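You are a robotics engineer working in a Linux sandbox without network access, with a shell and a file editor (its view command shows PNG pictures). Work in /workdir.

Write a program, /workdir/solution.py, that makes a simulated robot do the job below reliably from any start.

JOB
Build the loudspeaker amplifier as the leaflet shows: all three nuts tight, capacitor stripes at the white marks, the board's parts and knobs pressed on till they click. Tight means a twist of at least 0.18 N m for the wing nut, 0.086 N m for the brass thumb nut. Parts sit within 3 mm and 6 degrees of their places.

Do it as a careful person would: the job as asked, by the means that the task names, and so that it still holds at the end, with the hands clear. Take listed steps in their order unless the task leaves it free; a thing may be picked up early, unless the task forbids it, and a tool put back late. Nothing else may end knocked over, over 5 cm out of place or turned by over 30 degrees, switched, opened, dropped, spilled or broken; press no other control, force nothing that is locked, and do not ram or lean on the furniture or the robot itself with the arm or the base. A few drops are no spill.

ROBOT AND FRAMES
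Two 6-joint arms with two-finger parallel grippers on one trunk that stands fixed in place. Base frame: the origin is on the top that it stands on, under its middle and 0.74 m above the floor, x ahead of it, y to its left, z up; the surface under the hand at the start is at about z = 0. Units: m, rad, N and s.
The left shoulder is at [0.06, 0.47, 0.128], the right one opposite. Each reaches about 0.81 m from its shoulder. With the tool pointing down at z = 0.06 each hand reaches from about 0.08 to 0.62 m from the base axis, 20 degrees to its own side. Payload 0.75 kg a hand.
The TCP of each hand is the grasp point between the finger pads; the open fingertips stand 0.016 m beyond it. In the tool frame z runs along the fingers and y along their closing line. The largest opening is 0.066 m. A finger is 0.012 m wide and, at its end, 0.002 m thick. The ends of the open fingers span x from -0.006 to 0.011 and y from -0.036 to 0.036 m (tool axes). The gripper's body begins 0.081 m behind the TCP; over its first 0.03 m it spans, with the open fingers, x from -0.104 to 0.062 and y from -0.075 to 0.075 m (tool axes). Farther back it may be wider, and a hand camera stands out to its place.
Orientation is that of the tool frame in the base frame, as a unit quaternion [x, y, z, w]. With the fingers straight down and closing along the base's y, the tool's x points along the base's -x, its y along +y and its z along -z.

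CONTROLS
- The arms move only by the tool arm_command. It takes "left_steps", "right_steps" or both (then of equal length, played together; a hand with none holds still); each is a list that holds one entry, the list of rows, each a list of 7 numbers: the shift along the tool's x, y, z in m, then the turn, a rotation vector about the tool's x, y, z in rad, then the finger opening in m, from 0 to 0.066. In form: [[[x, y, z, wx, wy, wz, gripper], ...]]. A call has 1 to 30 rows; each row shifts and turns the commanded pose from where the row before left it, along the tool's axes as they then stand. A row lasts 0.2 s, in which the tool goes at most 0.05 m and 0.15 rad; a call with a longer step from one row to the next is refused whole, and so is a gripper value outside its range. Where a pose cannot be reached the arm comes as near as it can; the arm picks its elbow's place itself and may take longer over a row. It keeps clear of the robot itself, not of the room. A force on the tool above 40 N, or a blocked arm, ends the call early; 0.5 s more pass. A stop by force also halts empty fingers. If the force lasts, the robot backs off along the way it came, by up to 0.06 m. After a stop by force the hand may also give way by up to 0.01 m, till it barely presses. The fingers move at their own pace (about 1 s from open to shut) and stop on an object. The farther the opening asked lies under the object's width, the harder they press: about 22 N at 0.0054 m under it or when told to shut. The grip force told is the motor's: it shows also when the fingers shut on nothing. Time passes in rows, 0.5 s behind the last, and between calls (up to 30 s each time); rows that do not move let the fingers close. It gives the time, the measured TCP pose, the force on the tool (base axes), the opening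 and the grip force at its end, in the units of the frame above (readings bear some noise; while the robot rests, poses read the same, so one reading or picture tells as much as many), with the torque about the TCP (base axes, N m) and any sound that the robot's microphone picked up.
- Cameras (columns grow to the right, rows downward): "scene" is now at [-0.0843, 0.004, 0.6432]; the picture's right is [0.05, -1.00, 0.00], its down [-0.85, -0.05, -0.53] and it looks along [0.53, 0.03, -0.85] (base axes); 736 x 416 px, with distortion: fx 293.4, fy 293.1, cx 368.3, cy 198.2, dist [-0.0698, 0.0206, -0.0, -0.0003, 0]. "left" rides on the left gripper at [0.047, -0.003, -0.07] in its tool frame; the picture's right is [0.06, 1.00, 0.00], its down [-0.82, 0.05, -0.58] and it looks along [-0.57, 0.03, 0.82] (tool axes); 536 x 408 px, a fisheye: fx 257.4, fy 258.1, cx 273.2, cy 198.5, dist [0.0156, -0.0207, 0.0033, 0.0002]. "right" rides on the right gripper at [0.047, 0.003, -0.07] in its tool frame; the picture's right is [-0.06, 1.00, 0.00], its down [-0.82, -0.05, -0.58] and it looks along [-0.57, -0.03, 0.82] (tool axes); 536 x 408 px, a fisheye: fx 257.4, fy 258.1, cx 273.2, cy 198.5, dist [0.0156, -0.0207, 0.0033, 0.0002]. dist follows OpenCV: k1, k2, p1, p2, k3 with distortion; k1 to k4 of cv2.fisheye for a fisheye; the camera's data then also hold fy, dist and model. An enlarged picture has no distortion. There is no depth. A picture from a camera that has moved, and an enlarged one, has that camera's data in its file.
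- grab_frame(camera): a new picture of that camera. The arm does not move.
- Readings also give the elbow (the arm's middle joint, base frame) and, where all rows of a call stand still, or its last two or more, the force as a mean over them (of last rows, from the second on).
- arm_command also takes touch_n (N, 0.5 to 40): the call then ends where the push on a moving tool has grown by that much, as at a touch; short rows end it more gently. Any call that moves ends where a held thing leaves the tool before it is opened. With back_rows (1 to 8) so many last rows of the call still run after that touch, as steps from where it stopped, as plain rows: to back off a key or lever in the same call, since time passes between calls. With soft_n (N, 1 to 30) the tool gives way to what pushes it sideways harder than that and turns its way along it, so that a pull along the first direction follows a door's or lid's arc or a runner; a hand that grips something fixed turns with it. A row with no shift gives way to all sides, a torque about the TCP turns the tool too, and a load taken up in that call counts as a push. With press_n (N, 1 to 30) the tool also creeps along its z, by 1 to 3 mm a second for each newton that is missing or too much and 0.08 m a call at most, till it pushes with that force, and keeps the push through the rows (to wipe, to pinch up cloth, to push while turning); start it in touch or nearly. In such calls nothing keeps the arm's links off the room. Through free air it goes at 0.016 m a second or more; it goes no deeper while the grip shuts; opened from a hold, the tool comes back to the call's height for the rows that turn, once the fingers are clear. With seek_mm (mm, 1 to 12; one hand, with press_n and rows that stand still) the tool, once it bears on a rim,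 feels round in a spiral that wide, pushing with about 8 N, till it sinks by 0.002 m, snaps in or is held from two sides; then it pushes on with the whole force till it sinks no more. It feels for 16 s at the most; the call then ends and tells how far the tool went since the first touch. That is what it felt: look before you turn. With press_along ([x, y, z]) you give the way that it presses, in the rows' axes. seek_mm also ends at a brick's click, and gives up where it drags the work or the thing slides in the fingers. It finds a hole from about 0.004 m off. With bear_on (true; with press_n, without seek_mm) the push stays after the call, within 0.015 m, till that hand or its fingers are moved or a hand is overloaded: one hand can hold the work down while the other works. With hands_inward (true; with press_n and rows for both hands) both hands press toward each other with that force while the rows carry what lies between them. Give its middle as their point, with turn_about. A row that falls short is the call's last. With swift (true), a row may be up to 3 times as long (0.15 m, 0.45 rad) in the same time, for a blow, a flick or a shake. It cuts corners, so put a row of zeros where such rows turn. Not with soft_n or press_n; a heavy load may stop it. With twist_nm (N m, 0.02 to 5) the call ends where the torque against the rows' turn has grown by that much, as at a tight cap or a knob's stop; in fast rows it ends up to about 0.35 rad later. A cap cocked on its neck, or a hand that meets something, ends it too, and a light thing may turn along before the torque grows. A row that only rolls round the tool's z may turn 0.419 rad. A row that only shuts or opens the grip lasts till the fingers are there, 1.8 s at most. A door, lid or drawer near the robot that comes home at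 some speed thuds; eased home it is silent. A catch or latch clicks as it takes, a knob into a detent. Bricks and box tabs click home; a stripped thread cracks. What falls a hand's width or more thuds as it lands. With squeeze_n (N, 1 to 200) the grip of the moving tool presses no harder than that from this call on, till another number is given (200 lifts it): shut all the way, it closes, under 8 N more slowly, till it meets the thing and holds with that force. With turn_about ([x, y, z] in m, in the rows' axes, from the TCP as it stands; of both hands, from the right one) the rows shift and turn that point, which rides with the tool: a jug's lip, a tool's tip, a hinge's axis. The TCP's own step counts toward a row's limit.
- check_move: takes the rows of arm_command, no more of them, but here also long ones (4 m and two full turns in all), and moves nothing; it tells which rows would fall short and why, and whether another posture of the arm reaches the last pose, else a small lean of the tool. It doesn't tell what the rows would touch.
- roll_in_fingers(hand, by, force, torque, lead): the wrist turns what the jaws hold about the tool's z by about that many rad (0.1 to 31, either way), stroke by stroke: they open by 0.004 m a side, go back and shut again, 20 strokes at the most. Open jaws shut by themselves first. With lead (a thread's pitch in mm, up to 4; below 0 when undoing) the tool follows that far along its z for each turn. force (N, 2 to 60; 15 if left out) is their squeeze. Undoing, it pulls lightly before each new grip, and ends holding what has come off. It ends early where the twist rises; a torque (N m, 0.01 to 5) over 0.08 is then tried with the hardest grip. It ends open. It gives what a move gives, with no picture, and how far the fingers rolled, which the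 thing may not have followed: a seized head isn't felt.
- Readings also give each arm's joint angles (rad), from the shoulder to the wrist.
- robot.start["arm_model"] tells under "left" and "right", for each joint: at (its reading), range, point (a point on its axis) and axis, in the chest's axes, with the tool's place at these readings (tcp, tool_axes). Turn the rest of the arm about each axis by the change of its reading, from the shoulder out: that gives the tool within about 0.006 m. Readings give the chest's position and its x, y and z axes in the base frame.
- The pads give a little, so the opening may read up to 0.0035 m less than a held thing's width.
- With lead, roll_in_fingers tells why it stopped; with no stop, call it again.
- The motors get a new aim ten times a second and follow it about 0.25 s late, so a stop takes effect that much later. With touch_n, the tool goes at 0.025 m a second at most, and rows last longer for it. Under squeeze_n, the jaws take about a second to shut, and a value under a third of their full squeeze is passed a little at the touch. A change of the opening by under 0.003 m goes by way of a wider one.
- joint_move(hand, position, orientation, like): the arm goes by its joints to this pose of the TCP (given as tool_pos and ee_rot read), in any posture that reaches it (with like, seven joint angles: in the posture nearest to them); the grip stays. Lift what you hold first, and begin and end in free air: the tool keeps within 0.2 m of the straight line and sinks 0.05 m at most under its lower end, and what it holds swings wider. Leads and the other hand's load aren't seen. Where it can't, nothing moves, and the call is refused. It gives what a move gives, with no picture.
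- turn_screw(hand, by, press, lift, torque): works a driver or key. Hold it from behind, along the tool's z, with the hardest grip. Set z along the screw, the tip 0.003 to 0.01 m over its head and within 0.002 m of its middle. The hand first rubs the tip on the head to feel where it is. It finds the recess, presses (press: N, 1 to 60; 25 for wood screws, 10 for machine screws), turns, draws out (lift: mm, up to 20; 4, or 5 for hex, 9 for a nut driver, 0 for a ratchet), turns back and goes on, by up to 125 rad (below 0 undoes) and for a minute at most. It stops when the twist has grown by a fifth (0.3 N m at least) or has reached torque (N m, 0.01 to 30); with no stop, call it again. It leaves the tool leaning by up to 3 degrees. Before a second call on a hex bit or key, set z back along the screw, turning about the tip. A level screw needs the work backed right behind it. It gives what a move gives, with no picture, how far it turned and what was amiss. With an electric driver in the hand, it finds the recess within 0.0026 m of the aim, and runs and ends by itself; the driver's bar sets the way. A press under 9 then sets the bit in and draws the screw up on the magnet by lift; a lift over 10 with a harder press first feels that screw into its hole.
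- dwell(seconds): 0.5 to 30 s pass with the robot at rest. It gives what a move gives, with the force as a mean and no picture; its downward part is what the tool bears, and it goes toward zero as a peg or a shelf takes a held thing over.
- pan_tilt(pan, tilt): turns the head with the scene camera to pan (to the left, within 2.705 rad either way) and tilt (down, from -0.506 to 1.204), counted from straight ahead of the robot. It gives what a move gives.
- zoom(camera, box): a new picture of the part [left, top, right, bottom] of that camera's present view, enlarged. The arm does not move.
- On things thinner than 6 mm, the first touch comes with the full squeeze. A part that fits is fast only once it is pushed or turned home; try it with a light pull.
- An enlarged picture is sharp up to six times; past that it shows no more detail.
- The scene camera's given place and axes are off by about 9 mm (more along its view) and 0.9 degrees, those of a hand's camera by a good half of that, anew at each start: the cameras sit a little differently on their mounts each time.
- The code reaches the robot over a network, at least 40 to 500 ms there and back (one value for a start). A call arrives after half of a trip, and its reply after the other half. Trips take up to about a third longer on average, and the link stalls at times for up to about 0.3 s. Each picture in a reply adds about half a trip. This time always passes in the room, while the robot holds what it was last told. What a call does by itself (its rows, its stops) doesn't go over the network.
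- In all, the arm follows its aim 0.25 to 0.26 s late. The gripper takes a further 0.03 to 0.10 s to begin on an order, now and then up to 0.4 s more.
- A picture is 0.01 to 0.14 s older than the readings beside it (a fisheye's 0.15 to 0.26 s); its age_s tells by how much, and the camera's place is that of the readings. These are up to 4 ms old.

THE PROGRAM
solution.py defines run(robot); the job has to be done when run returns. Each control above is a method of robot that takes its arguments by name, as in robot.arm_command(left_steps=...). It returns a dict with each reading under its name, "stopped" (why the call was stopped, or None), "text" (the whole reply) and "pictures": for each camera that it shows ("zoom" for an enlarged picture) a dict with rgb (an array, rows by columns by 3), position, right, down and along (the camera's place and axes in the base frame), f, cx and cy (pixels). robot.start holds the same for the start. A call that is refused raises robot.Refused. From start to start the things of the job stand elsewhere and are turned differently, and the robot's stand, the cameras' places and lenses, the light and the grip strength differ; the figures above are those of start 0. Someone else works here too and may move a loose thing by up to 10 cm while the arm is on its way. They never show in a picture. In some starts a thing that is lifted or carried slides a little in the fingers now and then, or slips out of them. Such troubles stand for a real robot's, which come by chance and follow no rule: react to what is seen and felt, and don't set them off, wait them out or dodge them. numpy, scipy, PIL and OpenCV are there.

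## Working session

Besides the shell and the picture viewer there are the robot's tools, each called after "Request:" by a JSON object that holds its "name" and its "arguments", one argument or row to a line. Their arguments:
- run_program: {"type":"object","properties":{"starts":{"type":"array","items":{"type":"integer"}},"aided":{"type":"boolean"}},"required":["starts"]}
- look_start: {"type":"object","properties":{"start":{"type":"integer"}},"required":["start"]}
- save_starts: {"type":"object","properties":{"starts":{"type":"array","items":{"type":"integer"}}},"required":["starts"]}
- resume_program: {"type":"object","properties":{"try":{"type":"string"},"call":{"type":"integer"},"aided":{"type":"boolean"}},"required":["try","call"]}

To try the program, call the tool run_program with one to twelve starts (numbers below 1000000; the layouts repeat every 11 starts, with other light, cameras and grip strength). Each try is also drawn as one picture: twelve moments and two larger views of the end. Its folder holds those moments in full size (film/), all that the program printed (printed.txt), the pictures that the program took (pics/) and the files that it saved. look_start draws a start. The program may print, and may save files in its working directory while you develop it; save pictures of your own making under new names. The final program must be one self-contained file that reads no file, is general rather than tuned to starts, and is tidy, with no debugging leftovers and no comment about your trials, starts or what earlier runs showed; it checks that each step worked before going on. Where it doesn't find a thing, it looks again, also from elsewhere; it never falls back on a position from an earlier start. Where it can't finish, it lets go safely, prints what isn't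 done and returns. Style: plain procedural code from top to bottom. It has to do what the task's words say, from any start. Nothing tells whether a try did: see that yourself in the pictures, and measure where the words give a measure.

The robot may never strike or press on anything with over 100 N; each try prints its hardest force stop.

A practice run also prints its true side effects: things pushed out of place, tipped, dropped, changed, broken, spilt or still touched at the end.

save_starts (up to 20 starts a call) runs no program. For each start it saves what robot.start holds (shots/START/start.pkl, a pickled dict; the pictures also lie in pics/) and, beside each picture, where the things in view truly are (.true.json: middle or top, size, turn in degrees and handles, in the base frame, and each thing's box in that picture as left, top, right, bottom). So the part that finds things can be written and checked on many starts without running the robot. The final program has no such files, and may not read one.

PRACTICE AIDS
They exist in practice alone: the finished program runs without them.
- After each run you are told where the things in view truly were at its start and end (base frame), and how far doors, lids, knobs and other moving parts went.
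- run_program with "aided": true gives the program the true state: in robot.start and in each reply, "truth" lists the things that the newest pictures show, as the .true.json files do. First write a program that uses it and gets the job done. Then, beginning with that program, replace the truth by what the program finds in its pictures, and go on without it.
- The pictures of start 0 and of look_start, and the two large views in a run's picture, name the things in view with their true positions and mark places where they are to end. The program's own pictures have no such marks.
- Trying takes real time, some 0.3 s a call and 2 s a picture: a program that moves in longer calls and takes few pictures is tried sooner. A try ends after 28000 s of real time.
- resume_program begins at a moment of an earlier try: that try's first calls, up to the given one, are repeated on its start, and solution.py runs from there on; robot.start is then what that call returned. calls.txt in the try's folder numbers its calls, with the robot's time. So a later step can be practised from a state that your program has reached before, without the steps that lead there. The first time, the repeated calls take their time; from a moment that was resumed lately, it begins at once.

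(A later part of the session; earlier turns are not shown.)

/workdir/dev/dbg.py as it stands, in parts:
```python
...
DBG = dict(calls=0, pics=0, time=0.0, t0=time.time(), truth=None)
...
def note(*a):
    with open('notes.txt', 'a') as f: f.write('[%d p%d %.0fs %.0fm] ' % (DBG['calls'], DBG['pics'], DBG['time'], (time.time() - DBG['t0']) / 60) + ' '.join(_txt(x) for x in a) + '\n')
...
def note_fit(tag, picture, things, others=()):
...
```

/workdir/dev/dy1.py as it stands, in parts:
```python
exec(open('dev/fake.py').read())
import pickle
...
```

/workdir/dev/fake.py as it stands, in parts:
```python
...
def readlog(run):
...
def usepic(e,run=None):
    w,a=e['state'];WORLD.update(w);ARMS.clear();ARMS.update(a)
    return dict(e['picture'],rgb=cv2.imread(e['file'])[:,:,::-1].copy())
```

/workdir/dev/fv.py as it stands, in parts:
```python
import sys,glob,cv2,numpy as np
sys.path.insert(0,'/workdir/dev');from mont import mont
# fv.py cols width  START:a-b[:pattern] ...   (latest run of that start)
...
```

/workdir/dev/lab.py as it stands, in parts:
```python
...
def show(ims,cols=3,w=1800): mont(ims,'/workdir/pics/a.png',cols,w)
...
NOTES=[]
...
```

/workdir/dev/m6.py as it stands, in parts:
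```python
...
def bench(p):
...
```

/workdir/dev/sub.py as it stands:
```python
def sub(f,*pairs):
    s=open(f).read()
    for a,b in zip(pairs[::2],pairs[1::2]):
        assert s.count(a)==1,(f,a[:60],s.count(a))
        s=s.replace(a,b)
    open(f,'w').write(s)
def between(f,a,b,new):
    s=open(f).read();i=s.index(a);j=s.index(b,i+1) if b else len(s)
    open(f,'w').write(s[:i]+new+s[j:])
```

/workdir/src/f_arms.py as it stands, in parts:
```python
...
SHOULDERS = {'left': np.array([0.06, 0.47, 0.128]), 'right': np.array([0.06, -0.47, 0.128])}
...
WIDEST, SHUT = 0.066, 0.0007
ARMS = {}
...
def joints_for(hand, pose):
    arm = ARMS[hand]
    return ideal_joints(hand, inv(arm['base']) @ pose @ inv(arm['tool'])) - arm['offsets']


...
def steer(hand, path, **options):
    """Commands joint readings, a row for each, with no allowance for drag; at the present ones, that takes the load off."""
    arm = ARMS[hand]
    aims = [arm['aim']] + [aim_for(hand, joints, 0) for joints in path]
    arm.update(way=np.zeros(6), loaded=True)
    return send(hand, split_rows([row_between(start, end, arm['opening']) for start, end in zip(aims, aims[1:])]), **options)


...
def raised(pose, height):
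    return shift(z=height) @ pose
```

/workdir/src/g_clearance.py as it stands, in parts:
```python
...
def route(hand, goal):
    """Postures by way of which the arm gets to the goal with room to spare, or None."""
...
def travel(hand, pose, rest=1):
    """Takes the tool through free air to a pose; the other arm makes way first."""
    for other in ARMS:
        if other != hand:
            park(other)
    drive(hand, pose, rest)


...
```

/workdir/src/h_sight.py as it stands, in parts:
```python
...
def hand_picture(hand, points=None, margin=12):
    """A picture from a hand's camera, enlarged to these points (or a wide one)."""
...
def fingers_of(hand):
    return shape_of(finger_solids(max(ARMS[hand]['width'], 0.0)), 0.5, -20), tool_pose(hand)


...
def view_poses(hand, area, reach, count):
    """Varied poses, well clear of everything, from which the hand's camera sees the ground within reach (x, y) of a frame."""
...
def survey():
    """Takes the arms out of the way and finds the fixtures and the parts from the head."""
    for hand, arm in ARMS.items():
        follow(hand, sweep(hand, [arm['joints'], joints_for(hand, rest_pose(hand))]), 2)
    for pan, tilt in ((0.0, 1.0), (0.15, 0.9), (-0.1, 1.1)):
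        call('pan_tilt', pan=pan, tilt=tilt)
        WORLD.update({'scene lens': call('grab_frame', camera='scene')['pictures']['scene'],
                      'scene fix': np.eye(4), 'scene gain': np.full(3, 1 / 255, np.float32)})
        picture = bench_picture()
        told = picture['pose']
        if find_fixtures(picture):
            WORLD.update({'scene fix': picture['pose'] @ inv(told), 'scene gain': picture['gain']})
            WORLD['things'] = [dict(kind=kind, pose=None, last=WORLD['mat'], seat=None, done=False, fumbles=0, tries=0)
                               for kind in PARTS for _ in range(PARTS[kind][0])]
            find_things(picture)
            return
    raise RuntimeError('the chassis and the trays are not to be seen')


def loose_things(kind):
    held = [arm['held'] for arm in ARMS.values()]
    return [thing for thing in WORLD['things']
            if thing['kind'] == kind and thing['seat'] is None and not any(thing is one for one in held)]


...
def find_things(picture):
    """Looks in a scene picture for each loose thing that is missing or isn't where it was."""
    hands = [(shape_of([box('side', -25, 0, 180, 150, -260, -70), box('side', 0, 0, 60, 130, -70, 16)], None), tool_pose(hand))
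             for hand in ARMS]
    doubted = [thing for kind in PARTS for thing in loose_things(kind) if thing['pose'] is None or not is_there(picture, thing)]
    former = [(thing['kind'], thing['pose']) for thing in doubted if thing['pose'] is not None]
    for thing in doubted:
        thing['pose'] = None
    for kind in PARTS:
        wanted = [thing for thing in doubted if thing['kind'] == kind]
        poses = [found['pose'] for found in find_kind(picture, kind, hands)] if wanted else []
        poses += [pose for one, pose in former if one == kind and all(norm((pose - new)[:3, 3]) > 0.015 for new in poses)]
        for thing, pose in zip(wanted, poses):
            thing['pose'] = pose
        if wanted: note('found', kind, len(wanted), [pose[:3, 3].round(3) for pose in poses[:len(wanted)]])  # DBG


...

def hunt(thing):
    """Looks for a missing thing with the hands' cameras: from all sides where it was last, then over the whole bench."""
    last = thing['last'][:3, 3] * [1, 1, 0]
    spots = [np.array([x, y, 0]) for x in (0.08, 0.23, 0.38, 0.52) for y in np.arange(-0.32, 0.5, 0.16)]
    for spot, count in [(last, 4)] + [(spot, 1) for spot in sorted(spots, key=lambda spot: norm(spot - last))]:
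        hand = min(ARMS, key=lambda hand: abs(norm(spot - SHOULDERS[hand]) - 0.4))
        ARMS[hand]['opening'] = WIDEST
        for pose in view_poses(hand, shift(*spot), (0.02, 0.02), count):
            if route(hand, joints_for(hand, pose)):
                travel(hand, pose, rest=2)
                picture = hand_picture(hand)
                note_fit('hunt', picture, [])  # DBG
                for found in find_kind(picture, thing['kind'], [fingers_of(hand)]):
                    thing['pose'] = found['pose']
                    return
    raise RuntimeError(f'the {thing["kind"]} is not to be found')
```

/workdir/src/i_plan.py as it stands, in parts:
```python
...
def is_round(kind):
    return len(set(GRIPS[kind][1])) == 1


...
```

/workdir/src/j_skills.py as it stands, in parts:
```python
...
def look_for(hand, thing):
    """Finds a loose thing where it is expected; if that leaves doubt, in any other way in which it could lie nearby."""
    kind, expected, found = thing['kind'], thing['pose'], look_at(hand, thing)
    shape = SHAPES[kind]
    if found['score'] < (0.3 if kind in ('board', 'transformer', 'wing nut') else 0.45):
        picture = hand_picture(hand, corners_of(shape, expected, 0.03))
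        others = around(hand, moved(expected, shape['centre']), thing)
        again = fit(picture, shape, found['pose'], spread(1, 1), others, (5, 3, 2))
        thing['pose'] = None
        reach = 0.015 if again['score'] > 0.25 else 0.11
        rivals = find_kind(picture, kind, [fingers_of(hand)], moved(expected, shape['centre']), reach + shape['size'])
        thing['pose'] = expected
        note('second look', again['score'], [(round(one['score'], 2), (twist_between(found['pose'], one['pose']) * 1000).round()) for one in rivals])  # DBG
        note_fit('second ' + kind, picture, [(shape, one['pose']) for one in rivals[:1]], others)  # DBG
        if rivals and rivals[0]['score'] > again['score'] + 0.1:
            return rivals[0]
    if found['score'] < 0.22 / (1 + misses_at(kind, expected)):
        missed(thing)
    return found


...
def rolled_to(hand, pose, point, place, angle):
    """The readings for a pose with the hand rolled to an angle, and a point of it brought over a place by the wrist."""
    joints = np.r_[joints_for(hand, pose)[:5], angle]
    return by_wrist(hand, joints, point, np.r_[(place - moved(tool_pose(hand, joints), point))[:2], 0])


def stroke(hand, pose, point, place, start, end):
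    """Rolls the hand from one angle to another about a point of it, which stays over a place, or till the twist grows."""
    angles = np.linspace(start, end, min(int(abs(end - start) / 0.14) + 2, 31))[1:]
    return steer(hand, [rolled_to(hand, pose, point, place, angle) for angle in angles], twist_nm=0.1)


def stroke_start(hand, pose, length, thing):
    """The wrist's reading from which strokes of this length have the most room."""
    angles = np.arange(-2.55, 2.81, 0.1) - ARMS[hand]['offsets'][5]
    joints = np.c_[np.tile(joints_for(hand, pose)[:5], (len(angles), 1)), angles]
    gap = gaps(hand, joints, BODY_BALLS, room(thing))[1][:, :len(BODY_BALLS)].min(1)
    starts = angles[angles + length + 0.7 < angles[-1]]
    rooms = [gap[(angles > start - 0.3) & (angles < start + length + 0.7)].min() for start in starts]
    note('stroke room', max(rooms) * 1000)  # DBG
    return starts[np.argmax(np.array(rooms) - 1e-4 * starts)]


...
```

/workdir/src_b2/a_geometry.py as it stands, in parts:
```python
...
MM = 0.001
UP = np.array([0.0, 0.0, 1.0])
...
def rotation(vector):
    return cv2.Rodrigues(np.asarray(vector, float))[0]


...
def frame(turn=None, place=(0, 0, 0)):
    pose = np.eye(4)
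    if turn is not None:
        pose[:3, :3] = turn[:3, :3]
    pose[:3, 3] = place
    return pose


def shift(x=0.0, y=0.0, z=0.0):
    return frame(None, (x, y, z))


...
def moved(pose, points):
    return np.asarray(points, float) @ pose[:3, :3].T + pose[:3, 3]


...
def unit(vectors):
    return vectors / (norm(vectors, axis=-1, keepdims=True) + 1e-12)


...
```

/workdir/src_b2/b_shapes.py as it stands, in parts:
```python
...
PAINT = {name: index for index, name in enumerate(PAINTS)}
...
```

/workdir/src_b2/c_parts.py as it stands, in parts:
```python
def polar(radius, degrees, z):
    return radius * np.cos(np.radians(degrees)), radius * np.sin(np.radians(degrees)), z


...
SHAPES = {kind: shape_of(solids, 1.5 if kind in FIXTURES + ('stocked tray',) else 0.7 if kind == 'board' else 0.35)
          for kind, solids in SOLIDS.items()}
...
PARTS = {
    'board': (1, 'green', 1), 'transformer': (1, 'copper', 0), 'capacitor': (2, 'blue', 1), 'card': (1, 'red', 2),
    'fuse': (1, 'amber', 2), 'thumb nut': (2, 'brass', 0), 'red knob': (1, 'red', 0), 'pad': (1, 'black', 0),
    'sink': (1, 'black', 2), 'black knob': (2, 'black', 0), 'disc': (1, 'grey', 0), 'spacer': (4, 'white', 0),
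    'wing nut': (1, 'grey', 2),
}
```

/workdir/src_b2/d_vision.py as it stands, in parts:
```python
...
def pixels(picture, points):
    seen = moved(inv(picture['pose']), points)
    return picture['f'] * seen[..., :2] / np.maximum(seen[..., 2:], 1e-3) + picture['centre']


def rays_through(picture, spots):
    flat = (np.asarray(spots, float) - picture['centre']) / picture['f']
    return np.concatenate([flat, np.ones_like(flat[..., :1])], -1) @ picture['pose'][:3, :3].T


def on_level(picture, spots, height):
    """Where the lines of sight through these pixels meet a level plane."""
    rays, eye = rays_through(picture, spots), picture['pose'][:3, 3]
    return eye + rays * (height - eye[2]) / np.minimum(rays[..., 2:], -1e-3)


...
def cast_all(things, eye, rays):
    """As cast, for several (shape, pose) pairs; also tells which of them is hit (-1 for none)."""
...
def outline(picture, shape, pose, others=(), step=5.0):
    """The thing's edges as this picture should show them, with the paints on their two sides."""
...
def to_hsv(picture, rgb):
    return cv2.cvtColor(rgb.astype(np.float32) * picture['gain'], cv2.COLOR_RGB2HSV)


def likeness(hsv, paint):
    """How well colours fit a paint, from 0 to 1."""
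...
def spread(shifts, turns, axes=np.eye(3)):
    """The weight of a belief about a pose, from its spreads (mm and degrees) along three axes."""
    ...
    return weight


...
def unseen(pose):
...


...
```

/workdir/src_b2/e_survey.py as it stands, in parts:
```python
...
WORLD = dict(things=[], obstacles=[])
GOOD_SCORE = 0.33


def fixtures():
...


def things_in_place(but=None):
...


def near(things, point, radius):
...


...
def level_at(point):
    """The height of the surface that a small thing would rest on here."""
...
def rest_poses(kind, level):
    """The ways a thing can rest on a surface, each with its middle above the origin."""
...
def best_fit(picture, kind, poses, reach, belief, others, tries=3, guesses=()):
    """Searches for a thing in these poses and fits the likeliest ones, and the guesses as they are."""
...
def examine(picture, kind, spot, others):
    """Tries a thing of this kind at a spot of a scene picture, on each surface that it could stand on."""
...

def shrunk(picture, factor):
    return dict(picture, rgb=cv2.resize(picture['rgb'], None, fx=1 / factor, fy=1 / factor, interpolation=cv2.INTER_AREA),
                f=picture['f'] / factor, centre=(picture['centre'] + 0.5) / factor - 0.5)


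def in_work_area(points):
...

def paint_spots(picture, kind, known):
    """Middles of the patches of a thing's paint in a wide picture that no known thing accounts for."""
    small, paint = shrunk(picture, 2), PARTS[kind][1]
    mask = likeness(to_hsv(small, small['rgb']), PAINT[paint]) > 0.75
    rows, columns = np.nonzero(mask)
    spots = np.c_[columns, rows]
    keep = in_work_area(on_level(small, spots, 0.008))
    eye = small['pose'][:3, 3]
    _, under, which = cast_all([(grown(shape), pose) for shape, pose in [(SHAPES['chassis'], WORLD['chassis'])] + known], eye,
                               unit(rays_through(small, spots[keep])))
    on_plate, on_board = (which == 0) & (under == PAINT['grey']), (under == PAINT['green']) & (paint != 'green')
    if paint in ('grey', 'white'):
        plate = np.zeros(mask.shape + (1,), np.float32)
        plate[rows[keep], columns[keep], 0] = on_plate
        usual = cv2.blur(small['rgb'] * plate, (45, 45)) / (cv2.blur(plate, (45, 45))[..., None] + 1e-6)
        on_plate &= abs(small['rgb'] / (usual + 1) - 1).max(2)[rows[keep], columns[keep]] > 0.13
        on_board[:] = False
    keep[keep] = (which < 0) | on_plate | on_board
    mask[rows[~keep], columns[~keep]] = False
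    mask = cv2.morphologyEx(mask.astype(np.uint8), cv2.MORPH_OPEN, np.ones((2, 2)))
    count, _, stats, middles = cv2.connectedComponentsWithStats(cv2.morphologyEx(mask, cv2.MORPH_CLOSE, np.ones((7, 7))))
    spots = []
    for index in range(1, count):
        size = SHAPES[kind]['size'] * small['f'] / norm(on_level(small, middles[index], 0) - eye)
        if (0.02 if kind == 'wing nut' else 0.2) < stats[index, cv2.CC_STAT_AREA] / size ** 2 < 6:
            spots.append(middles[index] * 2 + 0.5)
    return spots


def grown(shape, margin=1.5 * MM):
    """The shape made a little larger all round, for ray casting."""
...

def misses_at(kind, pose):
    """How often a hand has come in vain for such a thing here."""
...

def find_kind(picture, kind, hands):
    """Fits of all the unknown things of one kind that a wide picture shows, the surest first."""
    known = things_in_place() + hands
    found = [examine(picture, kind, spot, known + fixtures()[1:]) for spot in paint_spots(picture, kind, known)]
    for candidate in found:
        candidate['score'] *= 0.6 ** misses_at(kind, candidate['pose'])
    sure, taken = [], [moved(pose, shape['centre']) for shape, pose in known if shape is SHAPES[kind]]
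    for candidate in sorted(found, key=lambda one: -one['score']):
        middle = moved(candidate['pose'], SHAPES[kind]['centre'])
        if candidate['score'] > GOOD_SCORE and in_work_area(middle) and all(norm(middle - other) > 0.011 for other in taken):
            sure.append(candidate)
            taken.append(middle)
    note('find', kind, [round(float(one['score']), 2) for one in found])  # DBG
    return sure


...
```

```bash
cd /workdir && cat > /tmp/e3.py <<'E'
import sys; sys.path.insert(0,'/workdir/dev')
from sub import sub, between
J='src/j_skills.py'
between(J,'def stroke(','def stroke_start(','''def stroke(hand, pose, point, place, start, end):
    """Rolls the hand from one angle to another about a point of it, which stays over a place, or till the twist grows."""
    angles = np.linspace(start, end, int(abs(end - start) / 0.142) + 2)[1:]
    for part in np.array_split(angles, (len(angles) + 29) // 30):
        reply = steer(hand, [rolled_to(hand, pose, point, place, angle) for angle in part], twist_nm=0.1)
        if reply['stopped']:
            break
    return reply


''')
sub(J,"if found['score'] < 0.22 / (1 + misses_at(kind, expected)):","if found['score'] < (0.33 if kind in ('pad', 'disc') else 0.22) / (1 + misses_at(kind, expected)):")
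S='src/e_survey.py'
sub(S,"def shrunk(",'''def ground_under(points, others):
    """The height of the topmost surface at each of these places."""
    eye = points.mean(0) + 50 * UP
    return np.maximum(eye[2] - cast_all(others, eye, unit(points - eye))[0], 0)


def leaning_turns(kind):
    """Turns of a thing that are spread round each of the ways in which it can rest."""
    rings = ((0, 1), (0.3, 6), (0.6, 12), (0.95, 16)) if is_round(kind) else ((0, 1), (0.35, 6))
    chosen = []
    for turn in (frame(rotation(polar(tilt, 360 * index / count, 0))) @ frame(rest)
                 for tilt, count in rings for index in range(count) for rest in rest_poses(kind, 0.0)):
        if not is_round(kind) or all(turn[:3, 2] @ other[:3, 2] < 0.972 for other in chosen):
            chosen.append(turn)
    return chosen


def examine_leaning(picture, kind, spot, others):
    """Tries a thing of this kind at a spot of a picture, lying on or leaning against what is there."""
    shape, eye, ray = SHAPES[kind], picture['pose'][:3, 3], unit(rays_through(picture, [spot]))
    behind = max((eye + ray[0] * min(cast_all(others, eye, ray)[0][0], 9))[2], 0)
    point = on_level(picture, spot, min(behind, 0.05) + 0.3 * shape['size'])
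    others = near(others, point, 0.03 + shape['size'])
    solid = [(one, pose) for one, pose in others if any(one is known for known in SHAPES.values())]
    ground = ground_under(point + np.mgrid[-1:1:15j, -1:1:15j, 0:1].reshape(3, -1).T * (shape['size'] + 0.004), solid)
    if abs(ground - level_at(point)).max() < 2 * MM:
        return unseen(np.eye(4))
    poses = []
    for turn in leaning_turns(kind):
        rim, height = moved(turn, shape['point'][::len(shape['point']) // 60] - shape['centre']), point[2]
        for share in (1, 0.5):
            points = rim + on_level(picture, spot, height)
            height += share * np.percentile(ground_under(points, solid) - points[:, 2], 90)
        poses.append(shift(*on_level(picture, spot, height + MM)) @ turn @ shift(*-shape['centre']))
    sunk = [(one, raised(pose, -3 * MM)) for one, pose in others]
    found = best_fit(picture, kind, poses, 0.006 + 0.4 * shape['size'], spread((10, 10, 6), (12, 12, 15)), sunk, 8)
    return dict(found, score=0.88 * found['score'] * min(1.0, found['share'] / 0.5) ** 2)


def shrunk(''')
between(S,'def paint_spots(','    mask[rows[~keep]','''def sight_near(picture, spots, points, reach):
    """Which of the lines of sight through these pixels pass within reach of any of the points."""
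    towards = np.reshape(points, (-1, 1, 3)) - picture['pose'][:3, 3]
    return (norm(np.cross(towards, unit(rays_through(picture, np.reshape(spots, (-1, 2))))), axis=2) < reach).any(0)


def paint_spots(picture, kind, known, lasts):
    """Middles of the patches of a thing's paint that no known thing accounts for; near its last places, also on top of those."""
    small, paint = shrunk(picture, 2), PARTS[kind][1]
    hsv = to_hsv(small, small['rgb'])
    mask = likeness(hsv, PAINT[paint]) > 0.75
    rows, columns = np.nonzero(mask)
    spots = np.c_[columns, rows]
    keep = in_work_area(on_level(small, spots, 0.008))
    eye = small['pose'][:3, 3]
    _, under, which = cast_all([(grown(shape), pose) for shape, pose in [(SHAPES['chassis'], WORLD['chassis'])] + known], eye,
                               unit(rays_through(small, spots[keep])))
    on_plate = (which == 0) & (under == PAINT['grey'])
    on_top = (which > 0) & (likeness(hsv[rows[keep], columns[keep]], under) < 0.2) & sight_near(small, spots[keep], lasts, ASTRAY)
    if paint in ('grey', 'white'):
        plate = np.zeros(mask.shape + (1,), np.float32)
        plate[rows[keep], columns[keep], 0] = on_plate
        usual = cv2.blur(small['rgb'] * plate, (45, 45)) / (cv2.blur(plate, (45, 45))[..., None] + 1e-6)
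        on_plate &= abs(small['rgb'] / (usual + 1) - 1).max(2)[rows[keep], columns[keep]] > 0.13
    keep[keep] = (which < 0) | on_plate | on_top
''')
sub(S,"            spots.append(middles[index] * 2 + 0.5)\n    return spots","            spots.append(middles[index] * 2 + 0.5)\n    return np.reshape(spots, (-1, 2))",
 "GOOD_SCORE = 0.33\n","GOOD_SCORE, SURE_SCORE = 0.33, 0.6\n# How far from where it was last a thing is looked for on top of others, or leaning on them.\nASTRAY = 0.12\n")
between(S,'def find_kind(','    sure, taken','''def find_kind(picture, kind, hands, point=np.zeros(3), reach=9.0):
    """Fits of the unknown things of one kind that a wide picture shows (within reach of a point), the surest first."""
    known = things_in_place() + hands
    wanted = [thing for thing in loose_things(kind) if thing['pose'] is None]
    lasts = [thing['last'][:3, 3] * [1, 1, 0] for thing in wanted if thing['last'] is not None]
    spots = paint_spots(picture, kind, known, lasts)
    spots = spots[sight_near(picture, spots, point, reach)]
    found = [examine(picture, kind, spot, known + fixtures()[1:]) for spot in spots]
    if sum(one['score'] > SURE_SCORE for one in found) < len(wanted):
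        found += [examine_leaning(picture, kind, spot, known + fixtures()[1:]) for spot in spots[sight_near(picture, spots, lasts, ASTRAY)]]
    for candidate in found:
        candidate['score'] *= 0.65 ** misses_at(kind, candidate['pose'])
''')
sub(S,"note('find', kind, [round(float(one['score']), 2) for one in found])","note('find', kind, len(spots), [round(float(one['score']), 2) for one in found])")
H='src/h_sight.py'
sub(H,"last=WORLD['mat'], seat=None","last=None, seat=None",
"""    for thing in doubted:
        thing['pose'] = None
""","""    for thing in doubted:
        thing.update(pose=None, last=thing['last'] if thing['pose'] is None else thing['pose'])
""",
"""        poses = [found['pose'] for found in find_kind(picture, kind, hands)] if wanted else []
""","""        common = PARTS[kind][1] in ('black', 'grey', 'white') and any(thing['last'] is not None for thing in wanted)
        poses = [found['pose'] for found in find_kind(picture, kind, hands) if found['score'] > 0.45 * common] if wanted else []
""")
between(H,'def hunt(',None,'''def hunt(thing):
    """Looks for a missing thing with the hands' cameras: from all sides where it was last, then over the whole bench."""
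    last = (WORLD['mat'] if thing['last'] is None else thing['last'])[:3, 3] * [1, 1, 0]
    spots = [np.array([x, y, 0]) for x in (0.08, 0.23, 0.38, 0.52) for y in np.arange(-0.32, 0.5, 0.16)]
    best, enough = unseen(None), SURE_SCORE
    for spot, count in [(last, 5)] + [(spot, 1) for spot in sorted(spots, key=lambda spot: norm(spot - last))]:
        hand = min(ARMS, key=lambda hand: abs(norm(spot - SHOULDERS[hand]) - 0.4))
        ARMS[hand]['opening'] = WIDEST
        for pose in view_poses(hand, shift(*spot), (0.02, 0.02), count):
            if route(hand, joints_for(hand, pose)):
                travel(hand, pose, rest=2)
                picture = hand_picture(hand)
                best = max([best, *find_kind(picture, thing['kind'], [fingers_of(hand)], spot, 0.16)], key=lambda found: found['score'])
                note_fit('hunt', picture, [(SHAPES[thing['kind']], best['pose'])] if best['score'] else [])  # DBG
                if best['score'] > enough:
                    thing['pose'] = best['pose']
                    return
                enough = max(enough - 0.03, GOOD_SCORE)
    raise RuntimeError(f'the {thing["kind"]} is not to be found')
''')
sub(J,"        thing['pose'] = None\n        reach","        thing.update(pose=None, last=expected if thing['last'] is None else thing['last'])\n        reach")
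E
python3 /tmp/e3.py; grep -n "'last'\|last=" src/*.py | cut -c1-190; grep -n "scene\|hunt" runs/022_start123/notes.txt | head -5; ls runs/022_start123/fits | grep -E "scene|hunt" | tr '\n' ' '; ls runs/022_start126/fits | grep -E "scene|hunt" | tr '\n' ' '; cat dev/load.py | head -30
```

```text
src/e_survey.py:220:    lasts = [thing['last'][:3, 3] * [1, 1, 0] for thing in wanted if thing['last'] is not None]
src/h_sight.py:208:            WORLD['things'] = [dict(kind=kind, pose=None, last=None, seat=None, done=False, fumbles=0, tries=0)
src/h_sight.py:234:        thing.update(pose=None, last=thing['last'] if thing['pose'] is None else thing['pose'])
src/h_sight.py:237:        common = PARTS[kind][1] in ('black', 'grey', 'white') and any(thing['last'] is not None for thing in wanted)
src/h_sight.py:266:    last = (WORLD['mat'] if thing['last'] is None else thing['last'])[:3, 3] * [1, 1, 0]
src/j_skills.py:38:        thing.update(pose=None, last=expected if thing['last'] is None else thing['last'])
src/j_skills.py:183:    thing.update(pose=None, last=pose, grip=grip, width=move['width'], carried=goal, doubt=JUST_TAKEN)
src/j_skills.py:254:            thing.update(pose=None, last=thing['pose'], fumbles=0)
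src/k_job.py:15:        thing.update(pose=None, last=seat, seat=None)
src/k_job.py:63:            arm['held'], thing['last'] = None, tool_pose(hand)
0108_scene.jpg 0111_hunt.jpg 0140_scene.jpg 0142_hunt.jpg 0144_hunt.jpg 0147_hunt.jpg 0178_scene.jpg 0181_hunt.jpg 0183_hunt.jpg 0186_hunt.jpg 0189_hunt.jpg 0215_scene.jpg 0242_scene.jpg 0187_scene.jpg 0189_hunt.jpg 0217_scene.jpg 0219_hunt.jpg 0221_hunt.jpg 0224_hunt.jpg 0226_hunt.jpg 0228_hunt.jpg 0230_hunt.jpg 0233_hunt.jpg 0235_hunt.jpg 0263_scene.jpg 0265_hunt.jpg 0267_hunt.jpg 0270_hunt.jpg 0272_hunt.jpg 0276_hunt.jpg 0279_hunt.jpg 0282_hunt.jpg 0285_hunt.jpg 0287_hunt.jpg 0290_hunt.jpg 0293_hunt.jpg 0296_hunt.jpg 0300_hunt.jpg 0304_hunt.jpg 0307_hunt.jpg 0310_hunt.jpg 0313_hunt.jpg 0316_hunt.jpg 0319_hunt.jpg 0322_hunt.jpg 0325_hunt.jpg 0327_hunt.jpg 0330_hunt.jpg 0333_hunt.jpg 0335_hunt.jpg 0337_hunt.jpg 0339_hunt.jpg 0360_scene.jpg 0363_hunt.jpg 0365_hunt.jpg 0393_scene.jpg 0484_scene.jpg import pickle,glob,json,cv2,numpy as np
def loadrun(run):
    d=sorted(glob.glob('/workdir/runs/%s*'%run))[-1]
    L=pickle.load(open(d+'/log.pkl','rb'))
    files=sorted(f for f in glob.glob(d+'/pics/*.png') if not f.split('/')[-1].startswith('000'))
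    P=[e for e in L if e['kind']=='pic']
    assert len(P)==len(files),(len(P),len(files))
    for e,f in zip(P,files):
        e['pic']=list(e['pics'].values())[0];e['file']=f
    return L,P
def getpic(e):
    p=dict(e['pic'])
    if 'rgb' not in p: p['rgb']=cv2.imread(e['file'])[:,:,::-1].copy()
    return p
def mosaic(tiles,f=None):
    f=f or min(t['f'] for t in tiles)
    lo=np.min([[-t['cx']/t['f'],-t['cy']/t['f']] for t in tiles],0);hi=np.max([[(t['rgb'].shape[1]-t['cx'])/t['f'],(t['rgb'].shape[0]-t['cy'])/t['f']] for t in tiles],0)
    W,H=((hi-lo)*f).astype(int);cx,cy=-lo*f
    im=np.zeros((H,W,3),'u1');im[:]=(150,120,90)
    for t in tiles:
        s=f/t['f'];M=np.array([[s,0,cx-s*t['cx']],[0,s,cy-s*t['cy']]])
        cv2.warpAffine(t['rgb'],M,(W,H),im,cv2.INTER_LINEAR,cv2.BORDER_TRANSPARENT)
    return dict(tiles[0],rgb=im,f=f,cx=cx,cy=cy)
```

```bash
cd /workdir && cat > dev/ln1.py <<'E'
exec(open('dev/fake.py').read())
# usage: RUN START:kind:call,call,...
ims=[];run=sys.argv[1]
for a in sys.argv[2:]:
    s,kind,ns=a.split(':');kind=kind.replace('_',' ');L=readlog(run+'_start'+s);last=None
    for n in map(int,ns.split(',')):
        e=[e for e in L if e['what'] in('scene','picture') and e['n']==n][-1]
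        if e['what']=='scene': e['file']=glob.glob('runs/%s_start%s*/fits/%04d_scene.jpg'%(run,s,n))[0]
        m=usepic(e);t0=time.time();WORLD['misses']=[]
        T=[t for t in loose_things(kind) if t['pose'] is None] or loose_things(kind)[:1]
        for t in T: last=t['last'] if last is None else last; t.update(pose=None,last=last)
        F=find_kind(m,kind,[fingers_of(e['tag'])] if 'tag' in e else [])
        print(a.split(':')[0],n,NOTES[-1][2],sorted(NOTES[-1][3])[::-1][:5],[(round(f['score'],2),(moved(f['pose'],SHAPES[kind]['centre'])*1000).round().tolist(),f['pose'][:3,2].round(2).tolist()) for f in F[:2]],'%.0fs'%(time.time()-t0))
        im=np.ascontiguousarray(m['rgb'][:,:,::-1])
        for f,col in zip(F,[(0,255,0)]+[(255,0,255)]*9):
            for q in outline(m,SHAPES[kind],f['pose'],[],4)['spot']: cv2.circle(im,tuple(int(x) for x in q),1,col,-1)
        c=pixels(m,moved(F[0]['pose'],SHAPES[kind]['centre']) if F else last[:3,3]*[1,1,0]).astype(int);h=200
        c=np.clip(c,h,np.array(im.shape[1::-1])-h);im=im[c[1]-h:c[1]+h,c[0]-h:c[0]+h].copy();cv2.putText(im,'%s %d %s'%(s,n,round(F[0]['score'],2) if F else '-'),(4,18),0,0.6,(0,255,255),2);ims.append(im)
show(ims,min(len(ims),5),min(1700,400*len(ims)))
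E
python3 dev/ln1.py 022 123:pad:108,111,142,144,181 126:disc:187,189,219,221,224; grep -i -h "pad\|disc" runs/022_start123/printed.txt runs/022_start126/printed.txt | head; ls runs/022_start123
```

```text
123 108 7 [0.73, 0.15, 0.1, 0.09, 0.08] [(0.73, [356.0, 187.0, 15.0], [0.55, -0.2, 0.81])] 1s
123 111 8 [0.59, 0.47, 0.43, 0.42, 0.4] [(0.59, [354.0, 185.0, 18.0], [0.53, -0.2, 0.82]), (0.47, [-68.0, 59.0, 1.0], [-0.03, -0.01, 1.0])] 3s
123 142 5 [0.33, 0.23, 0.22, 0.02, 0.0] [] 0s
123 144 1 [0.71, 0.35] [(0.71, [355.0, 182.0, 19.0], [0.56, -0.21, 0.8]), (0.35, [349.0, 202.0, 9.0], [0.0, -0.01, 1.0])] 1s
123 181 4 [0.47, 0.29, 0.18, 0.08, 0.01] [(0.47, [342.0, 184.0, 20.0], [0.03, -0.27, 0.96])] 1s
126 187 6 [0.62, 0.37, 0.24, 0.18, 0.1] [(0.62, [387.0, 34.0, 52.0], [0.35, -0.43, 0.83]), (0.37, [274.0, -22.0, 25.0], [-0.0, 0.98, 0.19])] 4s
126 189 7 [0.7, 0.54, 0.33, 0.33, 0.31] [(0.7, [385.0, 34.0, 54.0], [0.35, -0.44, 0.83]), (0.54, [355.0, 100.0, 19.0], [0.04, 0.91, 0.41])] 4s
126 219 7 [0.53, 0.52, 0.42, 0.35, 0.31] [(0.53, [387.0, 33.0, 54.0], [0.38, -0.41, 0.83]), (0.52, [524.0, -23.0, 15.0], [0.31, 0.09, 0.95])] 3s
126 221 6 [0.59, 0.43, 0.32, 0.32, 0.21] [(0.59, [396.0, 40.0, 46.0], [0.32, -0.45, 0.83])] 4s
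126 224 4 [0.53, 0.51, 0.25, 0.25, 0.19] [(0.53, [412.0, 108.0, 18.0], [-0.03, -0.77, 0.64]), (0.51, [353.0, -45.0, 14.0], [0.45, -0.38, 0.81])] 2s
Not done: pad
Not done: disc
calls.txt
film
film.png
fits
log.pkl
notes.txt
pics
printed.txt
solution.py
state_0072.pkl
state_0108.pkl
state_0111.pkl
state_0140.pkl
state_0147.pkl
state_0178.pkl
state_0189.pkl
state_0215.pkl
state_0242.pkl
state_0270.pkl
state_0272.pkl
state_0296.pkl
state_0298.pkl
state_0321.pkl
state_0478.pkl
state_0480.pkl
state_0503.pkl
state_0505.pkl
state_0529.pkl
state_0531.pkl
state_0559.pkl
state_0561.pkl
state_0581.pkl
state_0610.pkl
state_0613.pkl
state_0636.pkl
state_0638.pkl
state_0664.pkl
state_0734.pkl
state_0736.pkl
state_0758.pkl
state_0786.pkl
state_0876.pkl
state_0878.pkl
state_0903.pkl
state_0928.pkl
state_0954.pkl
state_0981.pkl
state_1003.pkl
state_1028.pkl
state_1052.pkl
state_1074.pkl
state_1100.pkl
state_1122.pkl
```

View /workdir/pics/a.png

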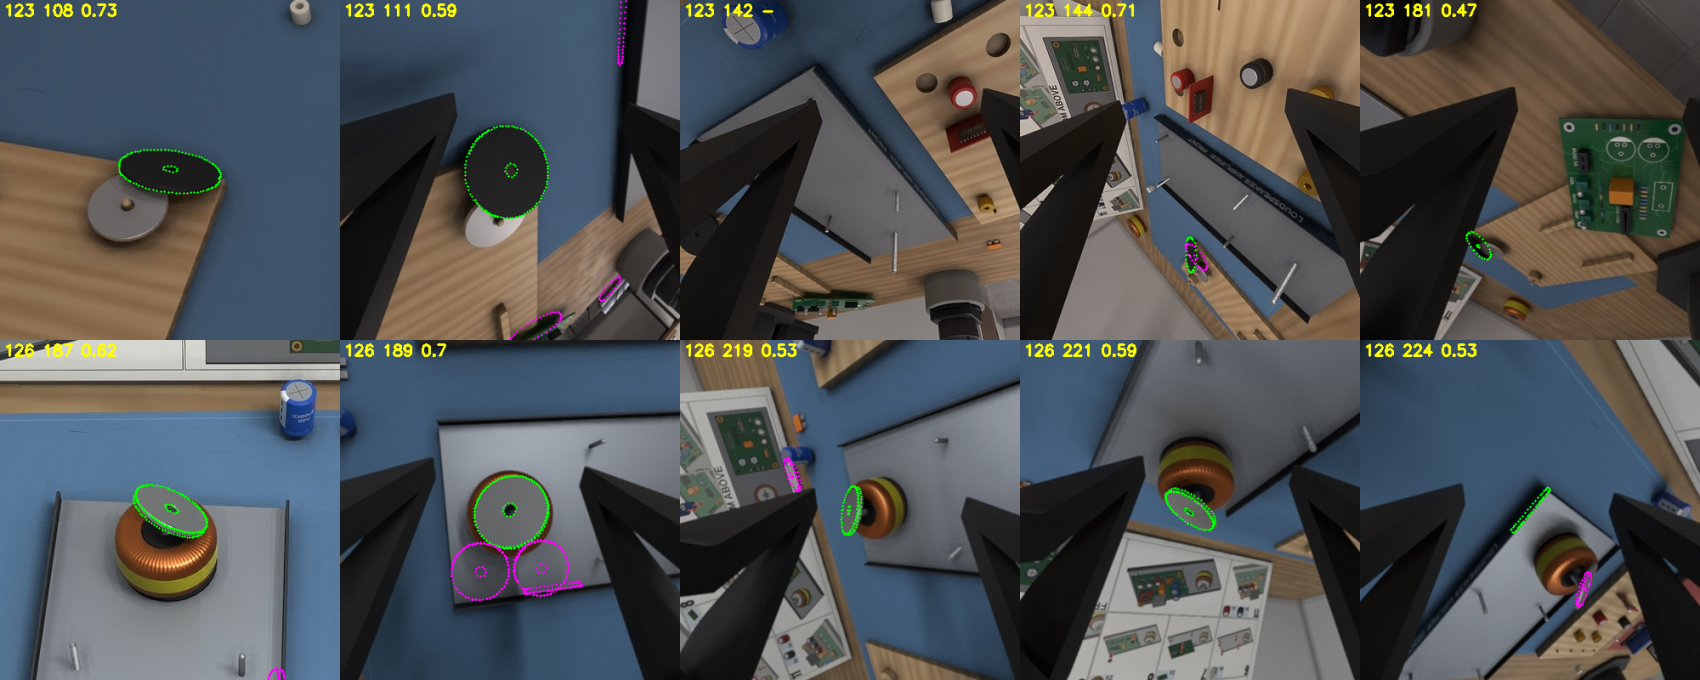

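```bash
cd /workdir && cat > /tmp/e4.py <<'E'
import sys; sys.path.insert(0,'/workdir/dev')
from sub import sub, between
S='src/e_survey.py'
sub(S,"""        candidate['score'] *= 0.65 ** misses_at(kind, candidate['pose'])
""","""        candidate['score'] *= 0.65 ** misses_at(kind, candidate['pose'])
        if kind in ('pad', 'disc'):
            candidate['score'] *= min(1.0, abs(unit(moved(inv(candidate['pose']), picture['pose'][:3, 3]))[2]) / 0.45)
""")
E
python3 /tmp/e4.py; grep -h TROUBLE runs/02[12]_start*/notes.txt | sed -E 's/^\[[^]]*\] //' | cut -c1-100 | sed -E 's/[0-9.]+/N/g' | sort | uniq -c | sort -rn | head -30; grep -H "TROUBLE.*\(left\|leav\|slipped\)" runs/02[12]_start*/notes.txt | cut -c1-170; cat dev/par.sh dev/s9.py dev/t2.py
```

```text
     12 TROUBLE spacer no hand gets at the spacer
      7 TROUBLE spacer the spacer is not where it was
      5 TROUBLE transformer stopped in row N (left hand): the force on the tool passed its limit at N N (th
      5 TROUBLE thumb nut stopped in row N (left hand): the force on the tool passed its limit at N N (the 
      4 TROUBLE thumb nut the thumb nut is not where it was
      4 TROUBLE thumb nut the thumb nut is not to be found
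      4 TROUBLE spacer there is no clear way for the arm
      4 TROUBLE fuse the fuse is not where it was
      4 TROUBLE disc the disc is not where it was
      3 TROUBLE thumb nut the thumb nut has not stayed on its seat
      3 TROUBLE thumb nut no hand gets at the thumb nut
      3 TROUBLE pad the pad is not where it was
      3 TROUBLE fuse the fuse does not rest as it was set down
      3 TROUBLE capacitor the capacitor is not where it was
      2 TROUBLE spacer the spacer has not stayed on its seat
      1 TROUBLE wing nut the wing nut has not stayed on its seat
      1 TROUBLE transformer the transformer is not where it was
      1 TROUBLE thumb nut the fingers slip off the thumb nut
      1 TROUBLE spacer the fingers do not get round the spacer
      1 TROUBLE pad there is no clear way for the arm
      1 TROUBLE pad stopped in row N (left hand): the held thing left the tool; the commanded pose is now th
      1 TROUBLE fuse there is no clear way for the arm
      1 TROUBLE disc the disc is not to be found
      1 TROUBLE disc stopped in row N (left hand): the held thing left the tool; the commanded pose is now t
      1 TROUBLE board stopped in row N (left hand): the held thing left the tool; the commanded pose is now 
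runs/022_start121/notes.txt:[710 p199 1133s 49m] TROUBLE thumb nut stopped in row 3 (left hand): the force on the tool passed its limit at 40 N (the readings are from aft
runs/022_start121/notes.txt:[715 p199 1138s 49m] TROUBLE thumb nut stopped in row 3 (left hand): the force on the tool passed its limit at 40 N (the readings are from aft
runs/022_start121/notes.txt:[720 p199 1144s 50m] TROUBLE thumb nut stopped in row 3 (left hand): the force on the tool passed its limit at 40 N (the readings are from aft
runs/022_start121/notes.txt:[725 p199 1150s 50m] TROUBLE thumb nut stopped in row 3 (left hand): the force on the tool passed its limit at 40 N (the readings are from aft
runs/022_start121/notes.txt:[730 p199 1156s 50m] TROUBLE thumb nut stopped in row 3 (left hand): the force on the tool passed its limit at 40 N (the readings are from aft
runs/022_start123/notes.txt:[83 p45 159s 7m] TROUBLE pad stopped in row 7 (left hand): the held thing left the tool; the commanded pose is now the measured one
runs/022_start128/notes.txt:[138 p52 308s 10m] TROUBLE disc stopped in row 7 (left hand): the held thing left the tool; the commanded pose is now the measured one
runs/022_start129/notes.txt:[500 p102 770s 28m] TROUBLE board stopped in row 7 (left hand): the held thing left the tool; the commanded pose is now the measured one
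runs/022_start130/notes.txt:[107 p51 246s 8m] TROUBLE transformer stopped in row 6 (left hand): the force on the tool passed its limit at 40 N (the readings are from afte
runs/022_start130/notes.txt:[144 p73 292s 10m] TROUBLE transformer stopped in row 3 (left hand): the force on the tool passed its limit at 40 N (the readings are from aft
runs/022_start130/notes.txt:[149 p73 299s 10m] TROUBLE transformer stopped in row 3 (left hand): the force on the tool passed its limit at 40 N (the readings are from aft
runs/022_start130/notes.txt:[154 p73 307s 10m] TROUBLE transformer stopped in row 3 (left hand): the force on the tool passed its limit at 40 N (the readings are from aft
runs/022_start130/notes.txt:[159 p73 315s 10m] TROUBLE transformer stopped in row 3 (left hand): the force on the tool passed its limit at 40 N (the readings are from aft
#!/bin/sh
export OMP_NUM_THREADS=1 OPENBLAS_NUM_THREADS=1
python3 $1 22 23 24 25 26 > /tmp/a.txt 2>&1 & python3 $1 27 28 29 30 31 32 > /tmp/b.txt 2>&1; wait; cat /tmp/a.txt /tmp/b.txt | sed 's/array//g; s/np.int64//g; s/np.float[0-9]*//g'
exec(open('dev/fake.py').read())
for s,m,tr in scenes([int(a) for a in sys.argv[1:]]):
    WORLD.clear();WORLD.update(things=[],misses=[],dice=np.random.default_rng(0));ideal_arms();t0=time.time()
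    ok=find_fixtures(m)
    WORLD['things'] = [dict(kind=kind, pose=None, last=WORLD['mat'], seat=None, done=False, fumbles=0, tries=0) for kind in PARTS for _ in range(PARTS[kind][0])]
    NOTES.clear();find_things(m)
    print(s,ok,'%.0fs'%(time.time()-t0),[t['kind'] for t in WORLD['things'] if t['pose'] is None],' '.join('%s%s'%(n[1][:5],[x for x in sorted(n[2],reverse=True) if x>0.25]) for n in NOTES if n[0]=='find').replace('0.','.').replace(', ',','),flush=True)
    pickle.dump(dict(WORLD),open('dev/world_%d.pkl'%s,'wb'))
exec(open('dev/fake.py').read())
def tilt(T): return int(round(np.degrees(np.arcsin(T[2,0]))))
for s in layouts([int(a) for a in sys.argv[1:]] or range(22,33)):
    o=[];t0=time.time();hops=0
    for kind in STEPS:
        while free_seats(kind):
            todo=[t for t in WORLD['things'] if t['kind']==kind and not t['done']]
            moves=[plan(t) for t in todo];i=int(np.argmin([m['cost'] for m in moves]));t=todo[i];m=moves[i];txt='%s(%.1f)'%(kind[:6],m['cost'])
            for k in range(5):
                if np.isinf(m['cost']): txt+=' FAIL %s'%(NOTES[-1][2:],);m=dict(seat=free_seats(kind)[0]);t['pose']=pose_of(STEPS[kind][0])@m['seat'];break
                hops+=1;txt+=' %s%d>%d'%(m['hand'][0].upper(),tilt(m['start']@m['hold']),tilt(m['goal']@m['hold']));t['pose']=m['goal']
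                if m['seat'] is not None: break
                txt+='@%d,%d%s'%(*(m['goal'][:2,3]*100),'' if m['goal'][2,2]>0.5 else 'ly');m=plan(t)
            t['done']=True;t['seat']=m['seat'] if m.get('seat') is not None else free_seats(kind)[0];o+=[txt] if moves[i]['cost']>0.6 else []
    print(s,'%.0fs %d hops |'%(time.time()-t0,hops),' | '.join(o),flush=True)
```

```bash
cd /workdir && sed -i "s/last=WORLD\['mat'\], seat/last=None, seat/; s/sorted(n\[2\],reverse/sorted(n[3],reverse/" dev/s9.py && time dev/par.sh dev/s9.py | cut -c1-330 && time dev/par.sh dev/t2.py | cut -c1-420
```

```text
22 True 32s [] board[.74] trans[.64] capac[.8,.67] card[.77] fuse[.75] thumb[.71,.61] red k[.85] pad[.87] sink[.71] black[.94,.94,.64,.33] disc[.73] space[.83,.83,.81,.66,.45,.37,.34,.31,.3] wing [.74,.29,.28,.27,.26]
23 True 43s [] board[.67] trans[.71] capac[.7,.68] card[.76] fuse[.77] thumb[.75,.72] red k[.73] pad[.8] sink[.54] black[.95,.83,.55,.3,.27] disc[.66] space[.78,.77,.72,.69,.26] wing [.8,.8,.27]
24 True 34s [] board[.64] trans[.74] capac[.76,.71] card[.71] fuse[.71] thumb[.73,.68] red k[.81] pad[.87] sink[.65] black[.92,.9,.34] disc[.77] space[.83,.73,.7,.66,.36,.27] wing [.69,.28,.27,.26]
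25 True 25s [] board[.78] trans[.78] capac[.67,.62] card[.78] fuse[.68] thumb[.69,.65] red k[.86] pad[.85] sink[.64] black[.92,.9,.55,.38] disc[.67] space[.86,.84,.82,.77,.32] wing [.58,.33,.29,.29]
26 True 38s [] board[.74] trans[.7] capac[.77,.67] card[.74] fuse[.8] thumb[.82,.76] red k[.86] pad[.86] sink[.44,.38] black[.93,.88,.33,.27,.26] disc[.8] space[.87,.86,.83,.79,.35] wing [.75,.75,.28,.26]
27 True 39s [] board[.45] trans[.7] capac[.71,.67] card[.74] fuse[.64] thumb[.78,.77] red k[.85] pad[.89] sink[.62,.28] black[.92,.9,.61,.37,.32] disc[.72] space[.78,.75,.71,.69,.37,.28] wing [.58,.34,.26,.26]
28 True 48s [] board[.7] trans[.76] capac[.7,.69] card[.74] fuse[.63] thumb[.81,.79] red k[.81] pad[.83] sink[.71,.26] black[.93,.91,.56,.27] disc[.79] space[.85,.73,.69,.68,.3,.28] wing [.54]
29 True 34s [] board[.72] trans[.56] capac[.66,.5] card[.65] fuse[.77] thumb[.78,.74] red k[.81] pad[.83] sink[.58] black[.92,.92,.5,.3] disc[.67] space[.81,.79,.76,.6] wing [.55,.27,.26]
30 True 50s [] board[.7] trans[.74] capac[.69,.63] card[.75] fuse[.48] thumb[.79,.7] red k[.64] pad[.86] sink[.59] black[.94,.73,.6,.32] disc[.77] space[.78,.65,.62,.61,.41,.37,.31] wing [.73,.31,.31,.3,.3,.3,.3,.29,.29,.29,.28]
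31 True 30s [] board[.68] trans[.76] capac[.61,.56] card[.76] fuse[.85] thumb[.73,.7] red k[.85] pad[.79] sink[.72] black[.9,.84,.52,.37,.35] disc[.58] space[.79,.75,.71,.65,.26] wing [.56,.3,.28,.26,.26]
32 True 31s [] board[.75] trans[.73] capac[.62,.6] card[.71] fuse[.73] thumb[.67,.64] red k[.82] pad[.82] sink[.63,.32] black[.91,.91,.53,.32] disc[.73] space[.84,.82,.81,.78] wing [.54]
22 24s 24 hops | spacer(2.7) R9>10@40,-24ly R-55>35 | thumb (6.4) R0>0@18,-5 L-10>-10 | capaci(3.4) R1>0@13,-14ly R40>-50@12,-6 L0>0 | sink(3.8) R25>25@27,-20ly R-55>35 | fuse(5.2) R-55>35
23 7s 23 hops | wing n(1.5) R-1>0@15,1 L0>0 | thumb (1.8) R30>30@36,-25 R0>0 | sink(1.3) R-50>40 | fuse(3.5) L-5>-5@30,18ly R40>-50@35,-23 R0>0
24 7s 23 hops | spacer(2.9) R10>10@35,-23ly R-55>35 | thumb (1.5) R0>0@31,0 L0>0 | sink(1.6) R-57>35 | fuse(3.5) R-2>0@26,-13ly R-45>45@35,-22 R0>0
25 4s 21 hops | wing n(1.5) R2>0@13,0 L0>0 | sink(1.4) R-51>40 | fuse(2.2) R33>-55@36,-22 R0>0
26 5s 23 hops | wing n(1.5) R-1>0@15,-1 L0>0 | spacer(0.7) R-31>-30 | spacer(1.4) R-41>-40 | thumb (1.5) R-2>0@30,-1 L0>0 | capaci(1.1) L35>35 | sink(2.5) R-46>45 | fuse(4.4) R0>0@28,-14ly R-50>40@36,-18 R-10>-10 | black (0.7) R-20>-20
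27 9s 24 hops | wing n(1.8) R-15>-15@10,12 L0>0 | thumb (1.5) R0>0@28,1 L0>0 | capaci(0.8) R-10>-10 | sink(2.7) R-5>-5@37,-21ly R-55>35 | fuse(4.1) R-10>-10@37,-20ly R-45>45@35,-21 R10>10
28 13s 24 hops | spacer(2.6) R5>5@35,-22ly R-55>35 | thumb (1.5) R0>0@19,-4 L0>0 | sink(2.6) R-10>-10@37,-24ly R-55>35 | fuse(3.5) L0>0@7,14ly R35>-55@35,-24 R0>0
29 15s 25 hops | wing n(1.5) R-10>-10@16,0 L0>0 | capaci(1.3) L-57>35 | capaci(3.4) R-4>-5@41,-6ly L-45>45@17,10 L0>0 | sink(2.5) R0>0@41,-22ly R-55>35 | fuse(3.6) R-4>-5@11,6ly R-45>45@38,-22 R0>0
30 18s 26 hops | wing n(1.5) R-1>0@13,-4 L0>0 | thumb (1.5) R3>0@31,-2 L0>0 | capaci(3.5) R-1>0@29,-15ly L-45>45@42,44 L0>0 | sink(1.1) R-52>35 | fuse(4.8) R-1>0@30,-14ly R-55>35@36,-23 R-15>-15 | red kn(0.6) R20>20 | black (2.6) R-1>0@36,-14ly L-55>35
31 9s 23 hops | wing n(1.5) R2>0@15,-2 L0>0 | capaci(1.5) R0>0@16,4 L0>0 | sink(1.2) L-50>40 | fuse(4.8) L-5>-5@28,-2ly R45>-45@37,-12 R-20>-20
32 7s 23 hops | wing n(1.5) R1>0@31,0 L0>0 | thumb (1.6) L14>15@37,28 L0>0 | sink(2.6) R0>0@35,-22ly R-55>35 | fuse(2.0) R-45>45@36,-23 R0>0
real	3m55.966s
user	6m42.626s
sys	0m5.800s

real	1m11.048s
user	1m48.320s
sys	0m9.643s
```

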